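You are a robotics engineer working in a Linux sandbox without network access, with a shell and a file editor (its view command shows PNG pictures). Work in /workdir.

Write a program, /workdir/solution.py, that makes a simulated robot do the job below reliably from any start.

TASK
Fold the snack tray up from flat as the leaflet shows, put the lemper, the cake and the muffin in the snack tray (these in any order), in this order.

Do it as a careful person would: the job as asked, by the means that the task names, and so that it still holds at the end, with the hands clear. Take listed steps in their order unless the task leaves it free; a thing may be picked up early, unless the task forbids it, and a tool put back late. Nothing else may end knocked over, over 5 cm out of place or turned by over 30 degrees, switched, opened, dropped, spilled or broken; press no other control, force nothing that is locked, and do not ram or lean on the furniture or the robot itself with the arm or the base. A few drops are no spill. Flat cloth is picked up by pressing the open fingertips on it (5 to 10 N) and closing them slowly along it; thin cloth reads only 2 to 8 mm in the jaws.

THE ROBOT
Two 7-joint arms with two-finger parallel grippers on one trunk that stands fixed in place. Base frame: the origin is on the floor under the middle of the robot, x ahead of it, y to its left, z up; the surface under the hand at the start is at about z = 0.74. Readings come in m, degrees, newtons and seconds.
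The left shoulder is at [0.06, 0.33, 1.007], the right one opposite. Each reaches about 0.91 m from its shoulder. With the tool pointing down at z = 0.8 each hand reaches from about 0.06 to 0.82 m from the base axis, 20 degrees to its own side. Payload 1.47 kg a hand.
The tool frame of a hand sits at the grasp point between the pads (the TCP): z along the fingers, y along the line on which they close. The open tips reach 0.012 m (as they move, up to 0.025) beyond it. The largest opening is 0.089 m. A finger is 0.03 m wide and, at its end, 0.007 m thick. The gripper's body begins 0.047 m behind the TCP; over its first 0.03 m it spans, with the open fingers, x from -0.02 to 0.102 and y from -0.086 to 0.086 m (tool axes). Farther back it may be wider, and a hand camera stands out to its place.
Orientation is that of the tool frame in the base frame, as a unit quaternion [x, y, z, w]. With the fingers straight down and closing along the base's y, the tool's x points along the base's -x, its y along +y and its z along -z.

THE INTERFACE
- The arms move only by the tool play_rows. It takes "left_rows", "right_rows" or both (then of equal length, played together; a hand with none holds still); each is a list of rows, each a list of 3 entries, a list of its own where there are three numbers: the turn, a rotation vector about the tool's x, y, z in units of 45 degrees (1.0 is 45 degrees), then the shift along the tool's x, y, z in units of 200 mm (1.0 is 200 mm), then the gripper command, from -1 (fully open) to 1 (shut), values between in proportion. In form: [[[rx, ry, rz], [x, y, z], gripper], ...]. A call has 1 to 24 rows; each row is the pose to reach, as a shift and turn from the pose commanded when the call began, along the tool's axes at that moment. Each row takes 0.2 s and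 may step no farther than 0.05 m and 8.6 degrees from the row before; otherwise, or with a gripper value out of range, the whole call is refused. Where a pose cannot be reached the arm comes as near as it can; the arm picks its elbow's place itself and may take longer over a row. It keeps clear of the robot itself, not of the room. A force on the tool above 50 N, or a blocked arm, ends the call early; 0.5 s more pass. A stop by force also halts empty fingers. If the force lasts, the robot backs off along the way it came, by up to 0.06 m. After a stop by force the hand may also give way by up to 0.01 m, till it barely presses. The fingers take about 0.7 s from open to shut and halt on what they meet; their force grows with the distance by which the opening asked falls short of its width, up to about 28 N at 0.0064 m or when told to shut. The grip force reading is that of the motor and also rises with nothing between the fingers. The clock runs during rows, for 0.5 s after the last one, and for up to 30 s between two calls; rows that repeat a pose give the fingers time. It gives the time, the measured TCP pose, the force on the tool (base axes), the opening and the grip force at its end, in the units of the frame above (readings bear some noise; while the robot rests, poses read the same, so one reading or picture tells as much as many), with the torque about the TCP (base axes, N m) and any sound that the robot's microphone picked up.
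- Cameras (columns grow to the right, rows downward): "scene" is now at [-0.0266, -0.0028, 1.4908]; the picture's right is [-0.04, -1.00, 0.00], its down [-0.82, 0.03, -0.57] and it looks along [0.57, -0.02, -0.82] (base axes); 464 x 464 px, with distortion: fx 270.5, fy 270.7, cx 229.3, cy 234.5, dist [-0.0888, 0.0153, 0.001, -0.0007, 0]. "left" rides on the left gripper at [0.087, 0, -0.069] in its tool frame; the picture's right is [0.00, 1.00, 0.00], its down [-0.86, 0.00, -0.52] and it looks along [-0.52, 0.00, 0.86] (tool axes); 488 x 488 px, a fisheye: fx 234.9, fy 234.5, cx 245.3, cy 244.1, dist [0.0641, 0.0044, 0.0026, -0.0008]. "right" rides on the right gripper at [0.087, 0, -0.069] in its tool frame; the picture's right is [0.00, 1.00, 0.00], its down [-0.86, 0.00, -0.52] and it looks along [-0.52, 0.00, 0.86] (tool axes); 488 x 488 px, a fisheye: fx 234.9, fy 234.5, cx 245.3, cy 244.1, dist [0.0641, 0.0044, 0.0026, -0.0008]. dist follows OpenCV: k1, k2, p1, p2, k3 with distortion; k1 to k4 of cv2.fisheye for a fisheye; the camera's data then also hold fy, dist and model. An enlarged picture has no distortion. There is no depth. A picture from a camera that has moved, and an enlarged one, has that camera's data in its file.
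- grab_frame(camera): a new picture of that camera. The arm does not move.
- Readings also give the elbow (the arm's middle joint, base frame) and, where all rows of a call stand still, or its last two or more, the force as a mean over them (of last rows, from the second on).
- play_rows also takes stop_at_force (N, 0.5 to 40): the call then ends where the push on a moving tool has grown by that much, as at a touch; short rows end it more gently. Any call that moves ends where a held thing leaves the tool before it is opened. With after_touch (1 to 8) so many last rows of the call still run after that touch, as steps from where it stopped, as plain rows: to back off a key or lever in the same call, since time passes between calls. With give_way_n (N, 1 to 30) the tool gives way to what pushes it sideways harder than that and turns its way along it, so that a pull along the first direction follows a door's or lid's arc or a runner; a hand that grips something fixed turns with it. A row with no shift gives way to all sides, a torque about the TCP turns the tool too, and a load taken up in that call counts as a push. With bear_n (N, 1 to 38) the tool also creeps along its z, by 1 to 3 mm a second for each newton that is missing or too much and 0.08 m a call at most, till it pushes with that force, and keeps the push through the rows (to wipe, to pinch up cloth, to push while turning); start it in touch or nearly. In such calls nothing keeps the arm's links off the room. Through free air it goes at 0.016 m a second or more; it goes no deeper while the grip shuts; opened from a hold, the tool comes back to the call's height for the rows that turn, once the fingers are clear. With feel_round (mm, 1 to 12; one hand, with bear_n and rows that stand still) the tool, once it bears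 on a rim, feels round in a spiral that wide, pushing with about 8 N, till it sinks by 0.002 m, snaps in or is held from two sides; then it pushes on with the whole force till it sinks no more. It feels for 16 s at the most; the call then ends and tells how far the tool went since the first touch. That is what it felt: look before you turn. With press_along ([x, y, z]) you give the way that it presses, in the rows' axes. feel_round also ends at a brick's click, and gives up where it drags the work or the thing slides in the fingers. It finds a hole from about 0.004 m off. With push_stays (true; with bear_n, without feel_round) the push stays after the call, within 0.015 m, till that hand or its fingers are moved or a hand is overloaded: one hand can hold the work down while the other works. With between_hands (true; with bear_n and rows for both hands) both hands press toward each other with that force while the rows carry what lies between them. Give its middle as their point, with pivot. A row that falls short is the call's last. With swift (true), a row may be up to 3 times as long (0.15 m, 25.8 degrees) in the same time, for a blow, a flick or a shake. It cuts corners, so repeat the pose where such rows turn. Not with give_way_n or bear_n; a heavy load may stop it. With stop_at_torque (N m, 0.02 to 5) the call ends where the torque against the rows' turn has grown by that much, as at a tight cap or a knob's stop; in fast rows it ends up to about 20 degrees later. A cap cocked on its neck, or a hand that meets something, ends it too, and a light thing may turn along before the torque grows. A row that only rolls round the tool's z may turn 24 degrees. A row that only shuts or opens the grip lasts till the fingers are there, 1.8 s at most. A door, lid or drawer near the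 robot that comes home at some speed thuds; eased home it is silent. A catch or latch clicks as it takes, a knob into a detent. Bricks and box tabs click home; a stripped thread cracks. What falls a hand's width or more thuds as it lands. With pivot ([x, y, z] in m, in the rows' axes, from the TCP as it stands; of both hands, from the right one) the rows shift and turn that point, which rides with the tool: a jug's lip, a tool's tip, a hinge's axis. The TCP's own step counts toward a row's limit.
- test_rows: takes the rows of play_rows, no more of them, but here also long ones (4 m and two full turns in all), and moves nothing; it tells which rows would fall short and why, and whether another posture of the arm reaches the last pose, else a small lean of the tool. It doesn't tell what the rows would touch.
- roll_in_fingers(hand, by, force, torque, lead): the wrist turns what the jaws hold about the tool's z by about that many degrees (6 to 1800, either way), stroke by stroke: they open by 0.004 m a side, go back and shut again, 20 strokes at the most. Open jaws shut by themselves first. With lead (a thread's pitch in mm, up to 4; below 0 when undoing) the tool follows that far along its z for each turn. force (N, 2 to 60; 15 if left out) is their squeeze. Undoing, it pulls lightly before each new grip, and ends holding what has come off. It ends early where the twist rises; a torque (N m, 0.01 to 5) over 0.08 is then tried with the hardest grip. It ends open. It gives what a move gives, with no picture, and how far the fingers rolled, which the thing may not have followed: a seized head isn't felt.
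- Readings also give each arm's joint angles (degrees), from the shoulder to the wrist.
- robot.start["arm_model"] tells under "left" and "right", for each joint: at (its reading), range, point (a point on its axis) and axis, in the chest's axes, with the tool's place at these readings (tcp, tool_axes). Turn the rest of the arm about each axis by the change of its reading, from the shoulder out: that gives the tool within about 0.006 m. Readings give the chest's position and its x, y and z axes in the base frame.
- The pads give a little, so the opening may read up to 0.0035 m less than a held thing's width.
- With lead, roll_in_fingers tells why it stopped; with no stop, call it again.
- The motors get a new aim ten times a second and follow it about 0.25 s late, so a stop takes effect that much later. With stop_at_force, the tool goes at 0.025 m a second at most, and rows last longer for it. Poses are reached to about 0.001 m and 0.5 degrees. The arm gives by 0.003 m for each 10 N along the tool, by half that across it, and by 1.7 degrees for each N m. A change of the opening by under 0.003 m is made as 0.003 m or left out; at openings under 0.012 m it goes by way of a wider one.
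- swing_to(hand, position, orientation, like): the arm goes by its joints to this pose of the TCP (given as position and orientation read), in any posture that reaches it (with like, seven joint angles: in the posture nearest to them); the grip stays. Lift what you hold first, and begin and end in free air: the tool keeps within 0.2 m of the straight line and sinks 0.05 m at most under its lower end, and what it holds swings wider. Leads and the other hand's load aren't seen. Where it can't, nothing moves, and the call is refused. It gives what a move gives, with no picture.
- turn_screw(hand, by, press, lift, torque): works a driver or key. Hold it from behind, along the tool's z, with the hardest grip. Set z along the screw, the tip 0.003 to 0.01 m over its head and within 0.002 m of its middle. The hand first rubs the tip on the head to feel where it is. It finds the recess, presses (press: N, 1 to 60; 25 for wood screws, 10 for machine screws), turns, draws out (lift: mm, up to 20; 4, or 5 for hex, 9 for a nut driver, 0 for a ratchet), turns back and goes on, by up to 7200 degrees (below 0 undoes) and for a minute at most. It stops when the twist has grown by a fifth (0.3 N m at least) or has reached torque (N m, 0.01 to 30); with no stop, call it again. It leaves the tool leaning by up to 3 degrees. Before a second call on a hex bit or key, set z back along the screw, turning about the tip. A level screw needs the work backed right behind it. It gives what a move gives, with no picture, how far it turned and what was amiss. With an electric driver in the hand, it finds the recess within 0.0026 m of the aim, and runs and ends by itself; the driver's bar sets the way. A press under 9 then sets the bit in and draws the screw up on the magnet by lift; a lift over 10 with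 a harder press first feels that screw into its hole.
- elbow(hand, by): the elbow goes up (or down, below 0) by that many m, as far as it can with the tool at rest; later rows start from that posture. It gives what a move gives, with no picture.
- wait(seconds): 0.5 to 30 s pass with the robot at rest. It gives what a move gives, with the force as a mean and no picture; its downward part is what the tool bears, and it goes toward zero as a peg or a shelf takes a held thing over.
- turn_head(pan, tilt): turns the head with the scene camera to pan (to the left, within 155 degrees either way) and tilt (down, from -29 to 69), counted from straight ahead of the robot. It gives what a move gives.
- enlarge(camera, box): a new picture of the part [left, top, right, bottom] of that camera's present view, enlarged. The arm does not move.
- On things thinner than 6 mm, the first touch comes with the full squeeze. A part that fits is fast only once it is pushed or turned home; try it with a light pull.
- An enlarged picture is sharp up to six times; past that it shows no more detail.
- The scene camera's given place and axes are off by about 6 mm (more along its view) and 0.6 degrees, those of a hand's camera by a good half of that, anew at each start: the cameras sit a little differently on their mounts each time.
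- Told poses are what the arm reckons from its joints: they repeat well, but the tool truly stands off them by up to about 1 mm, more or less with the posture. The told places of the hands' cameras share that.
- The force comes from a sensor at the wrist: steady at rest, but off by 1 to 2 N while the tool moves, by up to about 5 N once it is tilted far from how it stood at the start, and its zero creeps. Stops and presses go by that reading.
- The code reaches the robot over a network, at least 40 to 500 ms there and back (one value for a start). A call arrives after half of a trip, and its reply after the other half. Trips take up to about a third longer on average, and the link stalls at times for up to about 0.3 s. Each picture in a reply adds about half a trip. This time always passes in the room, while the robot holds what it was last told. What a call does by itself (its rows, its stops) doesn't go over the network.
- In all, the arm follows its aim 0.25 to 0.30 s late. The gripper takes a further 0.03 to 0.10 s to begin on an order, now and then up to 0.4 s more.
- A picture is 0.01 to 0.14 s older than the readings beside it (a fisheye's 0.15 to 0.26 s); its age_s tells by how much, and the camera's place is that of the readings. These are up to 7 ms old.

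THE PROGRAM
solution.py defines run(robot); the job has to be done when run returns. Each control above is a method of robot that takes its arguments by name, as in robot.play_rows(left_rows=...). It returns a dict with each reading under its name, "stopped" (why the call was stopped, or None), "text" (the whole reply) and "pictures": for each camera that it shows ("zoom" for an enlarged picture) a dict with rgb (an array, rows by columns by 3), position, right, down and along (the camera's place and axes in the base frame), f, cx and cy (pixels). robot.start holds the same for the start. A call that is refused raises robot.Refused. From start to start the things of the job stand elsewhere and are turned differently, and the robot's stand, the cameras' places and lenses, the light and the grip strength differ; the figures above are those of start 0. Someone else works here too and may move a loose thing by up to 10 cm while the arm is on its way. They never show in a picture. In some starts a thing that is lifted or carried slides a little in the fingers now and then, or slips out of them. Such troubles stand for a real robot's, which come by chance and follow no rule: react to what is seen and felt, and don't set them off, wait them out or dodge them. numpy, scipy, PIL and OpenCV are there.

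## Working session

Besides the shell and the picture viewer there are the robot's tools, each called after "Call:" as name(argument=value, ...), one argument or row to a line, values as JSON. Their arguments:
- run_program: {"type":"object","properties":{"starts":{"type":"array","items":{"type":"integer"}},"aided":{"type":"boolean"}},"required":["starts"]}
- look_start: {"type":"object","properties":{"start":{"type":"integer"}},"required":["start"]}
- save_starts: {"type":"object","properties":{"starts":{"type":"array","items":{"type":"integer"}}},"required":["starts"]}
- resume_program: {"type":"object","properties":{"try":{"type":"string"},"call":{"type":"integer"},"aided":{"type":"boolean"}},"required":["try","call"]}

Start 0 reads:
time_s: 0.0
left_position: [0.4521, 0.0993, 0.9801]
left_orientation: [-0.001, 1.0, 0.0, 0.0]
left_force: [0.0, 0.0, 0.0]
left_moment: [0.0, 0.0, 0.0]
left_gripper_width: 0.0888
left_grip_force: 0.1
left_joint angles: [27.0, -3.2, 3.4, 118.4, 0.2, 64.8, -149.6]
left_elbow: [0.0901, 0.311, 1.302]
right_position: [0.4317, -0.3147, 1.0431]
right_orientation: [0.0, 1.0, 0.0, 0.0]
right_force: [0.0, 0.0, 0.0]
right_moment: [0.0, 0.0, 0.0]
right_gripper_width: 0.0888
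right_grip_force: 0.0
right_joint angles: [-64.3, -37.8, 50.1, 123.4, 28.2, 83.8, 155.8]
right_elbow: [0.03, -0.175, 1.259]
chest position: [-0.0002, -0.0, 1.0068]
chest axes: [[1.0, 0.0004, 0.0], [-0.0004, 1.0, 0.0], [0.0, 0.0, 1.0]]
head pan, tilt: [-2.1, 55.0]
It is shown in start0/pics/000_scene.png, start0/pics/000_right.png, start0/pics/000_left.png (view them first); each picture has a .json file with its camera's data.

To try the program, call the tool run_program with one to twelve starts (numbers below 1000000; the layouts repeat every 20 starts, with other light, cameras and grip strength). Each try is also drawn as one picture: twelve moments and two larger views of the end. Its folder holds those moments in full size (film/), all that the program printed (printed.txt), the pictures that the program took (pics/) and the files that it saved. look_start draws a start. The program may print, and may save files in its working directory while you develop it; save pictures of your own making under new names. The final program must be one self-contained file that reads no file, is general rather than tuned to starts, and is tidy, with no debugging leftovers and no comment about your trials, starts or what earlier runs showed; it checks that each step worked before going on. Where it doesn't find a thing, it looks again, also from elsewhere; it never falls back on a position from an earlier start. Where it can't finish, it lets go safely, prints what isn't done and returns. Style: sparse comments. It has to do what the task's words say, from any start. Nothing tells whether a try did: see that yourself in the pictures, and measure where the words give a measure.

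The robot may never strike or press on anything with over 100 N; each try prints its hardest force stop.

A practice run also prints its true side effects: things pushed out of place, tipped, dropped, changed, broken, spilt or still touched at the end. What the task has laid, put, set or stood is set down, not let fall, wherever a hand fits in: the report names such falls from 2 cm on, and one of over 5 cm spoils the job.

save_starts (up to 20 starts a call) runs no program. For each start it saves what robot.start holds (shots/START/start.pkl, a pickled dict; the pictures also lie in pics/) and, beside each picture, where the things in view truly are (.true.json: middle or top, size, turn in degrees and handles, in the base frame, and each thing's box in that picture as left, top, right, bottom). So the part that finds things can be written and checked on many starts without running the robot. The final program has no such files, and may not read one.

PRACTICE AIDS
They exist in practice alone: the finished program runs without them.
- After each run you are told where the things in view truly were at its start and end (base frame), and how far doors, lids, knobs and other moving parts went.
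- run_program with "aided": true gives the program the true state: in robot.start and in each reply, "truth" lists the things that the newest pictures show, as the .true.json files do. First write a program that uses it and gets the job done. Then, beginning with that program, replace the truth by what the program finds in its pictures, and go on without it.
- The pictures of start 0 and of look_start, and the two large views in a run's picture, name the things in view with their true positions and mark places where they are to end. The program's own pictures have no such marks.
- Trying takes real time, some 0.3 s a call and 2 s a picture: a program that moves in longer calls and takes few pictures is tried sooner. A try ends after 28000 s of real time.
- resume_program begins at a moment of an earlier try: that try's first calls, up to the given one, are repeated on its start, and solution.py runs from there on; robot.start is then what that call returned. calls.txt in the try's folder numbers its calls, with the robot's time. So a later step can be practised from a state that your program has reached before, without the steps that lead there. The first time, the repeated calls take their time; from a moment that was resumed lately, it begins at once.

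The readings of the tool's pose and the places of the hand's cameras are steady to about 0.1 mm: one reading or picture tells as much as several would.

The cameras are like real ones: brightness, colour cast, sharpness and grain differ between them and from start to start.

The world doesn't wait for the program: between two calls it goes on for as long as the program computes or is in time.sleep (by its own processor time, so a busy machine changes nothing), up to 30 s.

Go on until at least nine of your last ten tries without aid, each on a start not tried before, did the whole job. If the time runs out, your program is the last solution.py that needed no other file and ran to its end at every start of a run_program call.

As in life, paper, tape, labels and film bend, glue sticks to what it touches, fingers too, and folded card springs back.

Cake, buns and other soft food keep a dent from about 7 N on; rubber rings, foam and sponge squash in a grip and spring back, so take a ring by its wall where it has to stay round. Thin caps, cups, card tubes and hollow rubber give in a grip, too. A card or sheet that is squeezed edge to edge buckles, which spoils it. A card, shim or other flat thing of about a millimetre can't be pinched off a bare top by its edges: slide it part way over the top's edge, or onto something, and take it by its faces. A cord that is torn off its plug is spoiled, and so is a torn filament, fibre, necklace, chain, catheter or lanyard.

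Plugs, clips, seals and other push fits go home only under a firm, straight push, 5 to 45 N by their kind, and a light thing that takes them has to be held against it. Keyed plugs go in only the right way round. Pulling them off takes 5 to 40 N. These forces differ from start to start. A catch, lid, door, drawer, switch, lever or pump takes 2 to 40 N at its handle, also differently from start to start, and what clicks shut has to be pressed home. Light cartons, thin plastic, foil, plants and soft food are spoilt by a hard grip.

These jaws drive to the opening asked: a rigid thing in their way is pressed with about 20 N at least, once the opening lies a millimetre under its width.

```bash
cd /workdir; ls -laR . | head -50; cat start0/pics/*.json; nproc; python3 -V; pip list 2>/dev/null
```

```text
.:
total 16
drwxr-xr-x  4 agent agent 4096 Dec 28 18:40 .
drwxr-xr-x 22 root  root  4096 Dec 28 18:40 ..
drwxr-xr-x  2 agent agent 4096 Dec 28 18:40 pics
drwxr-xr-x  3 agent agent 4096 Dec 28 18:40 start0

./pics:
total 8
drwxr-xr-x 2 agent agent 4096 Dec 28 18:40 .
drwxr-xr-x 4 agent agent 4096 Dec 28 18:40 ..

./start0:
total 12
drwxr-xr-x 3 agent agent 4096 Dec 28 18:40 .
drwxr-xr-x 4 agent agent 4096 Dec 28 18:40 ..
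drwxr-xr-x 2 agent agent 4096 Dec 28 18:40 pics

./start0/pics:
total 956
drwxr-xr-x 2 agent agent   4096 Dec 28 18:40 .
drwxr-xr-x 3 agent agent   4096 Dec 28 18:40 ..
-rw-r--r-- 1 agent agent    268 Jan  1  1970 000_left.json
-rw-r--r-- 1 agent agent 325957 Jan  1  1970 000_left.png
-rw-r--r-- 1 agent agent    272 Jan  1  1970 000_right.json
-rw-r--r-- 1 agent agent 353445 Jan  1  1970 000_right.png
-rw-r--r-- 1 agent agent    278 Jan  1  1970 000_scene.json
-rw-r--r-- 1 agent agent 273872 Jan  1  1970 000_scene.png
{"position": [0.365, 0.0991, 1.0489], "right": [-0.0034, 1.0, 0.0006], "down": [0.856, 0.0026, 0.5169], "along": [0.5169, 0.0023, -0.856], "f": 234.9, "cx": 245.3, "cy": 244.1, "fy": 234.5, "dist": [0.0641, 0.0044, 0.0026, -0.0008], "model": "fisheye", "age_s": 0.222}{"position": [0.3455, -0.3141, 1.1129], "right": [-0.0013, 1.0, 0.0007], "down": [0.8565, 0.0008, 0.5163], "along": [0.5163, 0.0013, -0.8565], "f": 234.9, "cx": 245.3, "cy": 244.1, "fy": 234.5, "dist": [0.0641, 0.0044, 0.0026, -0.0008], "model": "fisheye", "age_s": 0.186}{"position": [-0.0266, -0.0028, 1.4908], "right": [-0.0364, -0.9993, 0.0], "down": [-0.8187, 0.0298, -0.5734], "along": [0.573, -0.0209, -0.8193], "f": 270.5, "cx": 229.3, "cy": 234.5, "fy": 270.7, "dist": [-0.0888, 0.0153, 0.001, -0.0007, 0], "model": "radial", "age_s": 0.033}2
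Python 3.13.15
```

View /workdir/start0/pics/000_scene.png

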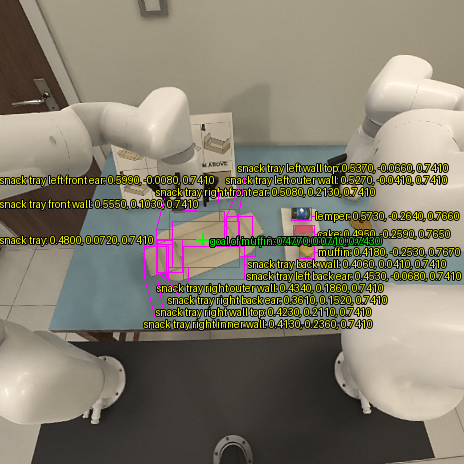

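View /workdir/start0/pics/000_left.png

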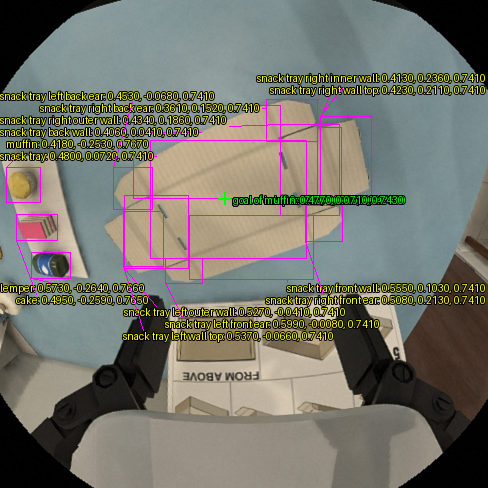

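View /workdir/start0/pics/000_right.png

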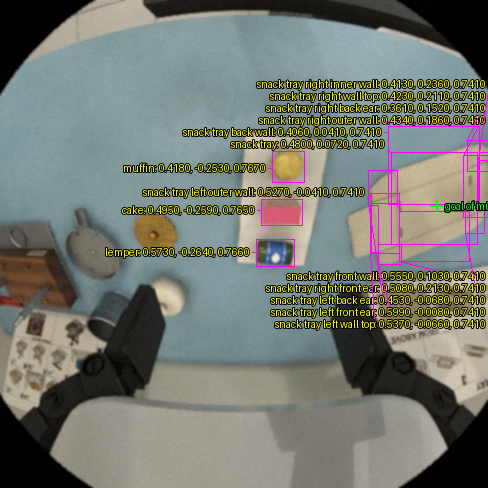

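Call:
save_starts(
  starts=[0,1,2,3,4,5,6,7,8,9,10,11,12,13,14,15,16,17,18,19],
)

```text
shots/0: start.pkl, pics/000_scene.true.json, pics/000_right.true.json, pics/000_left.true.json
shots/1: start.pkl, pics/000_scene.true.json, pics/000_right.true.json, pics/000_left.true.json
shots/2: start.pkl, pics/000_scene.true.json, pics/000_right.true.json, pics/000_left.true.json
shots/3: start.pkl, pics/000_scene.true.json, pics/000_right.true.json, pics/000_left.true.json
shots/4: start.pkl, pics/000_scene.true.json, pics/000_right.true.json, pics/000_left.true.json
shots/5: start.pkl, pics/000_scene.true.json, pics/000_right.true.json, pics/000_left.true.json
shots/6: start.pkl, pics/000_scene.true.json, pics/000_right.true.json, pics/000_left.true.json
shots/7: start.pkl, pics/000_scene.true.json, pics/000_right.true.json, pics/000_left.true.json
shots/8: start.pkl, pics/000_scene.true.json, pics/000_right.true.json, pics/000_left.true.json
shots/9: start.pkl, pics/000_scene.true.json, pics/000_right.true.json, pics/000_left.true.json
shots/10: start.pkl, pics/000_scene.true.json, pics/000_right.true.json, pics/000_left.true.json
shots/11: start.pkl, pics/000_scene.true.json, pics/000_right.true.json, pics/000_left.true.json
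shots/12: start.pkl, pics/000_scene.true.json, pics/000_right.true.json, pics/000_left.true.json
shots/13: start.pkl, pics/000_scene.true.json, pics/000_right.true.json, pics/000_left.true.json
shots/14: start.pkl, pics/000_scene.true.json, pics/000_right.true.json, pics/000_left.true.json
shots/15: start.pkl, pics/000_scene.true.json, pics/000_right.true.json, pics/000_left.true.json
shots/16: start.pkl, pics/000_scene.true.json, pics/000_right.true.json, pics/000_left.true.json
shots/17: start.pkl, pics/000_scene.true.json, pics/000_right.true.json, pics/000_left.true.json
shots/18: start.pkl, pics/000_scene.true.json, pics/000_right.true.json, pics/000_left.true.json
shots/19: start.pkl, pics/000_scene.true.json, pics/000_right.true.json, pics/000_left.true.json
```

```bash
cd /workdir; python3 -c "
import numpy, scipy, cv2, PIL
print(numpy.__version__, scipy.__version__, cv2.__version__, PIL.__version__)
try:
    import matplotlib; print(matplotlib.__version__)
except Exception as e: print(e)
"; free -g
```

```text
2.3.5 1.16.1 4.12.0 12.3.0
No module named 'matplotlib'
               total        used        free      shared  buff/cache   available
Mem:               3           0           3           0           0           3
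Swap:              0           0           0
```

```bash
cd /workdir; ls -R shots/0; python3 -c "
import json
for c in ['scene','left']:
    d=json.load(open(f'shots/0/pics/000_{c}.true.json'))
    print(type(d))
    for t in (d if isinstance(d,list) else d.items()): print(t)
import pickle
s=pickle.load(open('shots/0/start.pkl','rb'))
for k,v in s.items():
    if k!='pictures': print(k, v)
print({k:{kk:(vv if kk!='rgb' else vv.shape) for kk,vv in v.items()} for k,v in s['pictures'].items()})
"
```

```text
shots/0:
pics
start.pkl

shots/0/pics:
000_left.json
000_left.png
000_left.true.json
000_right.json
000_right.png
000_right.true.json
000_scene.json
000_scene.png
000_scene.true.json
<class 'dict'>
('time_s', 0.0)
('things', [{'name': 'snack tray', 'centre': [0.48, 0.072, 0.741], 'size': [0.196, 0.113, 0.003], 'yaw': 112.0, 'tilt': 0, 'foot_top_z': [0.74, 0.743], 'box': [172, 221, 239, 267]}, {'name': 'lemper', 'centre': [0.573, -0.264, 0.766], 'size': [0.038, 0.06, 0.034], 'yaw': 174.0, 'tilt': 0, 'foot_top_z': [0.749, 0.783], 'box': [291, 207, 311, 220]}, {'name': 'snack tray inside', 'top': [0.477, 0.071, 0.743], 'size': [0.152, 0.086], 'yaw': 112.0}, {'name': 'cake', 'centre': [0.495, -0.259, 0.765], 'size': [0.06, 0.03, 0.032], 'yaw': 89.0, 'tilt': 0, 'foot_top_z': [0.749, 0.78], 'box': [293, 225, 314, 238]}, {'name': 'muffin', 'centre': [0.418, -0.253, 0.767], 'size': [0.044, 0.043, 0.036], 'yaw': 86.0, 'tilt': 0, 'foot_top_z': [0.749, 0.785], 'box': [299, 244, 314, 258]}, {'name': 'snack tray back wall', 'centre': [0.406, 0.041, 0.741], 'moves': 'turns', 'axis': [-0.38, 0.92, 0.0], 'pivot': [0.428, 0.051, 0.741], 'now': -0.0, 'shut_open': [90.0, 0.0], 'box': [183, 246, 244, 279]}, {'name': 'snack tray right outer wall', 'centre': [0.434, 0.186, 0.741], 'moves':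 'turns', 'axis': [0.92, 0.38, 0.0], 'pivot': [0.443, 0.163, 0.741], 'now': 0.0, 'shut_open': [90.0, 0.0], 'box': [157, 239, 182, 272]}, {'name': 'snack tray front wall', 'centre': [0.555, 0.103, 0.741], 'moves': 'turns', 'axis': [0.38, -0.92, 0.0], 'pivot': [0.533, 0.094, 0.741], 'now': -0.0, 'shut_open': [90.0, 0.0], 'box': [169, 211, 224, 239]}, {'name': 'snack tray right back ear', 'centre': [0.361, 0.152, 0.741], 'handles': [[0.358, 0.172, 0.741]], 'moves': 'turns', 'axis': [0.92, 0.38, 0.0], 'pivot': [0.369, 0.129, 0.741], 'now': -0.0, 'shut_open': [90.0, 0.0], 'box': [168, 267, 188, 281]}, {'name': 'snack tray right wall top', 'centre': [0.423, 0.211, 0.741], 'moves': 'turns', 'axis': [0.92, 0.38, 0.0], 'pivot': [0.424, 0.208, 0.741], 'now': -0.0, 'shut_open': [90.0, 0.0], 'box': [156, 246, 168, 272]}, {'name': 'snack tray right front ear', 'centre': [0.508, 0.213, 0.741], 'handles': [[0.497, 0.23, 0.741]], 'moves': 'turns', 'axis': [0.92, 0.38, 0.0], 'pivot': [0.519, 0.191, 0.741], 'now': 0.0, 'shut_open': [90.0, 0.0], 'box': [156, 229, 172, 244]}, {'name': 'snack tray right inner wall', 'centre': [0.413, 0.236, 0.741], 'handles': [[0.407, 0.25, 0.741]], 'moves': 'turns', 'axis': [0.92, 0.38, 0.0], 'pivot': [0.422, 0.214, 0.741], 'now': -0.0, 'shut_open': [90.0, 0.0], 'box': [144, 246, 166, 277]}, {'name': 'snack tray left outer wall', 'centre': [0.527, -0.041, 0.741], 'moves': 'turns', 'axis': [-0.92, -0.38, 0.0], 'pivot': [0.518, -0.019, 0.741], 'now': 0.0, 'shut_open': [90.0, 0.0], 'box': [226, 216, 252, 245]}, {'name': 'snack tray left back ear', 'centre': [0.453, -0.068, 0.741], 'handles': [[0.464, -0.085, 0.741]], 'moves': 'turns', 'axis': [-0.92, -0.38, 0.0], 'pivot': [0.441, -0.046, 0.741], 'now': 0.0, 'shut_open': [90.0, 0.0], 'box': [239, 241, 255, 256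]}, {'name': 'snack tray left front ear', 'centre': [0.599, -0.008, 0.741], 'handles': [[0.603, -0.028, 0.741]], 'moves': 'turns', 'axis': [-0.92, -0.38, 0.0], 'pivot': [0.592, 0.016, 0.741], 'now': -0.0, 'shut_open': [90.0, 0.0], 'box': [219, 209, 237, 221]}, {'name': 'snack tray left wall top', 'centre': [0.537, -0.066, 0.741], 'moves': 'turns', 'axis': [-0.92, -0.38, 0.0], 'pivot': [0.536, -0.063, 0.741], 'now': -0.0, 'shut_open': [90.0, 0.0], 'box': [238, 216, 252, 239]}])
<class 'dict'>
('time_s', 0.0)
('things', [{'name': 'snack tray', 'centre': [0.48, 0.072, 0.741], 'size': [0.196, 0.113, 0.003], 'yaw': 112.0, 'tilt': 0, 'foot_top_z': [0.74, 0.743], 'box': [150, 140, 306, 258]}, {'name': 'lemper', 'centre': [0.573, -0.264, 0.766], 'size': [0.038, 0.06, 0.034], 'yaw': 174.0, 'tilt': 0, 'foot_top_z': [0.749, 0.783], 'box': [31, 252, 70, 278]}, {'name': 'snack tray inside', 'top': [0.477, 0.071, 0.743], 'size': [0.152, 0.086], 'yaw': 112.0}, {'name': 'cake', 'centre': [0.495, -0.259, 0.765], 'size': [0.06, 0.03, 0.032], 'yaw': 89.0, 'tilt': 0, 'foot_top_z': [0.749, 0.78], 'box': [16, 214, 57, 240]}, {'name': 'muffin', 'centre': [0.418, -0.253, 0.767], 'size': [0.044, 0.043, 0.036], 'yaw': 86.0, 'tilt': 0, 'foot_top_z': [0.749, 0.785], 'box': [6, 167, 40, 202]}, {'name': 'snack tray back wall', 'centre': [0.406, 0.041, 0.741], 'moves': 'turns', 'axis': [-0.38, 0.92, 0.0], 'pivot': [0.428, 0.051, 0.741], 'now': -0.0, 'shut_open': [90.0, 0.0], 'box': [133, 105, 280, 198]}, {'name': 'snack tray right outer wall', 'centre': [0.434, 0.186, 0.741], 'moves': 'turns', 'axis': [0.92, 0.38, 0.0], 'pivot': [0.443, 0.163, 0.741], 'now': 0.0, 'shut_open': [90.0, 0.0], 'box': [280, 124, 339, 215]}, {'name': 'snack tray front wall', 'centre': [0.555, 0.103, 0.741], 'moves': 'turns',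 'axis': [0.38, -0.92, 0.0], 'pivot': [0.533, 0.094, 0.741], 'now': -0.0, 'shut_open': [90.0, 0.0], 'box': [189, 215, 313, 279]}, {'name': 'snack tray right back ear', 'centre': [0.361, 0.152, 0.741], 'handles': [[0.358, 0.172, 0.741]], 'moves': 'turns', 'axis': [0.92, 0.38, 0.0], 'pivot': [0.369, 0.129, 0.741], 'now': -0.0, 'shut_open': [90.0, 0.0], 'box': [266, 99, 317, 141]}, {'name': 'snack tray right wall top', 'centre': [0.423, 0.211, 0.741], 'moves': 'turns', 'axis': [0.92, 0.38, 0.0], 'pivot': [0.424, 0.208, 0.741], 'now': -0.0, 'shut_open': [90.0, 0.0], 'box': [317, 127, 341, 203]}, {'name': 'snack tray right front ear', 'centre': [0.508, 0.213, 0.741], 'handles': [[0.497, 0.23, 0.741]], 'moves': 'turns', 'axis': [0.92, 0.38, 0.0], 'pivot': [0.519, 0.191, 0.741], 'now': 0.0, 'shut_open': [90.0, 0.0], 'box': [305, 205, 342, 241]}, {'name': 'snack tray right inner wall', 'centre': [0.413, 0.236, 0.741], 'handles': [[0.407, 0.25, 0.741]], 'moves': 'turns', 'axis': [0.92, 0.38, 0.0], 'pivot': [0.422, 0.214, 0.741], 'now': -0.0, 'shut_open': [90.0, 0.0], 'box': [320, 116, 371, 202]}, {'name': 'snack tray left outer wall', 'centre': [0.527, -0.041, 0.741], 'moves': 'turns', 'axis': [-0.92, -0.38, 0.0], 'pivot': [0.518, -0.019, 0.741], 'now': 0.0, 'shut_open': [90.0, 0.0], 'box': [124, 195, 188, 268]}, {'name': 'snack tray left back ear', 'centre': [0.453, -0.068, 0.741], 'handles': [[0.464, -0.085, 0.741]], 'moves': 'turns', 'axis': [-0.92, -0.38, 0.0], 'pivot': [0.441, -0.046, 0.741], 'now': 0.0, 'shut_open': [90.0, 0.0], 'box': [113, 167, 152, 209]}, {'name': 'snack tray left front ear', 'centre': [0.599, -0.008, 0.741], 'handles': [[0.603, -0.028, 0.741]], 'moves': 'turns', 'axis': [-0.92, -0.38, 0.0], 'pivot': [0.592, 0.016, 0.741], 'now': -0.0, 'shut_open': [90.0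, 0.0], 'box': [165, 258, 202, 283]}, {'name': 'snack tray left wall top', 'centre': [0.537, -0.066, 0.741], 'moves': 'turns', 'axis': [-0.92, -0.38, 0.0], 'pivot': [0.536, -0.063, 0.741], 'now': -0.0, 'shut_open': [90.0, 0.0], 'box': [123, 211, 163, 266]}])
stopped None
text time_s: 0.0
left_position: [0.4521, 0.0993, 0.9801]
left_orientation: [-0.001, 1.0, 0.0, 0.0]
left_force: [0.0, 0.0, 0.0]
left_moment: [0.0, 0.0, 0.0]
left_gripper_width: 0.0888
left_grip_force: 0.1
left_joint angles: [27.0, -3.2, 3.4, 118.4, 0.2, 64.8, -149.6]
left_elbow: [0.0901, 0.311, 1.302]
right_position: [0.4317, -0.3147, 1.0431]
right_orientation: [0.0, 1.0, 0.0, 0.0]
right_force: [0.0, 0.0, 0.0]
right_moment: [0.0, 0.0, 0.0]
right_gripper_width: 0.0888
right_grip_force: 0.0
right_joint angles: [-64.3, -37.8, 50.1, 123.4, 28.2, 83.8, 155.8]
right_elbow: [0.03, -0.175, 1.259]
chest position: [-0.0002, -0.0, 1.0068]
chest axes: [[1.0, 0.0004, 0.0], [-0.0004, 1.0, 0.0], [0.0, 0.0, 1.0]]
head pan, tilt: [-2.1, 55.0]
time_s 0.0
left_position [0.4521, 0.0993, 0.9801]
left_orientation [-0.001, 1.0, 0.0, 0.0]
left_force [0.0, 0.0, 0.0]
left_moment [0.0, 0.0, 0.0]
left_gripper_width 0.0888
left_grip_force 0.1
left_joint angles [27.0, -3.2, 3.4, 118.4, 0.2, 64.8, -149.6]
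left_elbow [0.0901, 0.311, 1.302]
right_position [0.4317, -0.3147, 1.0431]
right_orientation [0.0, 1.0, 0.0, 0.0]
right_force [0.0, 0.0, 0.0]
right_moment [0.0, 0.0, 0.0]
right_gripper_width 0.0888
right_grip_force 0.0
right_joint angles [-64.3, -37.8, 50.1, 123.4, 28.2, 83.8, 155.8]
right_elbow [0.03, -0.175, 1.259]
chest position [-0.0002, -0.0, 1.0068]
chest axes [[1.0, 0.0004, 0.0], [-0.0004, 1.0, 0.0], [0.0, 0.0, 1.0]]
head pan, tilt [-2.1, 55.0]
arm_model {'left': {'at': [27.02, -3.2, 3.42, 118.41, 0.18, 64.82, -149.58], 'range': [[-175.0, 175.0], [-116.0, 118.0], [-175.0, 175.0], [-3.0, 181.0], [-175.0, 175.0], [-95.0, 178.0], [-175.0, 175.0]], 'point': [[0.06, 0.33, 0.0], [0.06, 0.33, 0.0], [0.0454, 0.3374, 0.2925], [0.0906, 0.3109, 0.2955], [0.3864, 0.1375, 0.2197], [0.3864, 0.1375, 0.2197], [0.452, 0.0991, 0.1227]], 'axis': [[0.0, 0.0, -1.0], [0.4543, 0.8909, 0.0], [0.0498, -0.0254, -0.9984], [0.5064, 0.8623, 0.0033], [-0.7808, 0.457, 0.426], [0.5053, 0.8629, 0.0005], [0.0002, -0.0007, 1.0]], 'slides': [False, False, False, False, False, False, False], 'tcp': [0.4519, 0.0992, -0.0271], 'tool_axes': [[-1.0, -0.0012, 0.0002], [-0.0012, 1.0, 0.0007], [-0.0002, 0.0007, -1.0]]}, 'right': {'at': [-64.33, -37.78, 50.15, 123.45, 28.25, 83.84, 155.82], 'range': [[-175.0, 175.0], [-116.0, 118.0], [-175.0, 175.0], [-3.0, 181.0], [-175.0, 175.0], [-95.0, 178.0], [-175.0, 175.0]], 'point': [[0.06, -0.33, 0.0], [0.06, -0.33, 0.0], [-0.0178, -0.1682, 0.2316], [0.0301, -0.1747, 0.2522], [0.3624, -0.284, 0.2831], [0.3624, -0.284, 0.2831], [0.4317, -0.3151, 0.186]], 'axis': [[0.0, 0.0, 1.0], [0.9013, 0.4332, 0.0], [-0.2654, 0.5521, 0.7904], [0.3146, 0.8245, -0.4703], [0.9067, -0.4077, -0.1081], [0.4101, 0.912, 0.0003], [-0.0006, 0.0006, -1.0]], 'slides': [False, False, False, False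, False, False, False], 'tcp': [0.4316, -0.315, 0.0362], 'tool_axes': [[-1.0, 0.0006, 0.0006], [0.0006, 1.0, 0.0006], [-0.0006, 0.0006, -1.0]]}}
{'scene': {'position': array([-0.0266, -0.0028,  1.4908]), 'right': array([-0.0364, -0.9993,  0.    ]), 'down': array([-0.8187,  0.0298, -0.5734]), 'along': array([ 0.573 , -0.0209, -0.8193]), 'f': 270.5, 'cx': 229.3, 'cy': 234.5, 'fy': 270.7, 'dist': array([-0.0888,  0.0153,  0.001 , -0.0007,  0.    ]), 'model': 'radial', 'age_s': 0.033, 'rgb': (464, 464, 3)}, 'right': {'position': array([ 0.3455, -0.3141,  1.1129]), 'right': array([-1.3e-03,  1.0e+00,  7.0e-04]), 'down': array([8.565e-01, 8.000e-04, 5.163e-01]), 'along': array([ 0.5163,  0.0013, -0.8565]), 'f': 234.9, 'cx': 245.3, 'cy': 244.1, 'fy': 234.5, 'dist': array([ 0.0641,  0.0044,  0.0026, -0.0008]), 'model': 'fisheye', 'age_s': 0.186, 'rgb': (488, 488, 3)}, 'left': {'position': array([0.365 , 0.0991, 1.0489]), 'right': array([-3.4e-03,  1.0e+00,  6.0e-04]), 'down': array([0.856 , 0.0026, 0.5169]), 'along': array([ 0.5169,  0.0023, -0.856 ]), 'f': 234.9, 'cx': 245.3, 'cy': 244.1, 'fy': 234.5, 'dist': array([ 0.0641,  0.0044,  0.0026, -0.0008]), 'model': 'fisheye', 'age_s': 0.222, 'rgb': (488, 488, 3)}}
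```

```bash
cd /workdir; mkdir -p v; python3 -c "
from PIL import Image
for half in range(2):
    W=Image.new('RGB',(464*4,464*3))
    for k in range(10):
        i=half*10+k
        W.paste(Image.open(f'shots/{i}/pics/000_scene.png'),(464*(k%4),464*(k//4)))
    W.save(f'v/scenes{half}.png')
"
```

```text
(no output)
```

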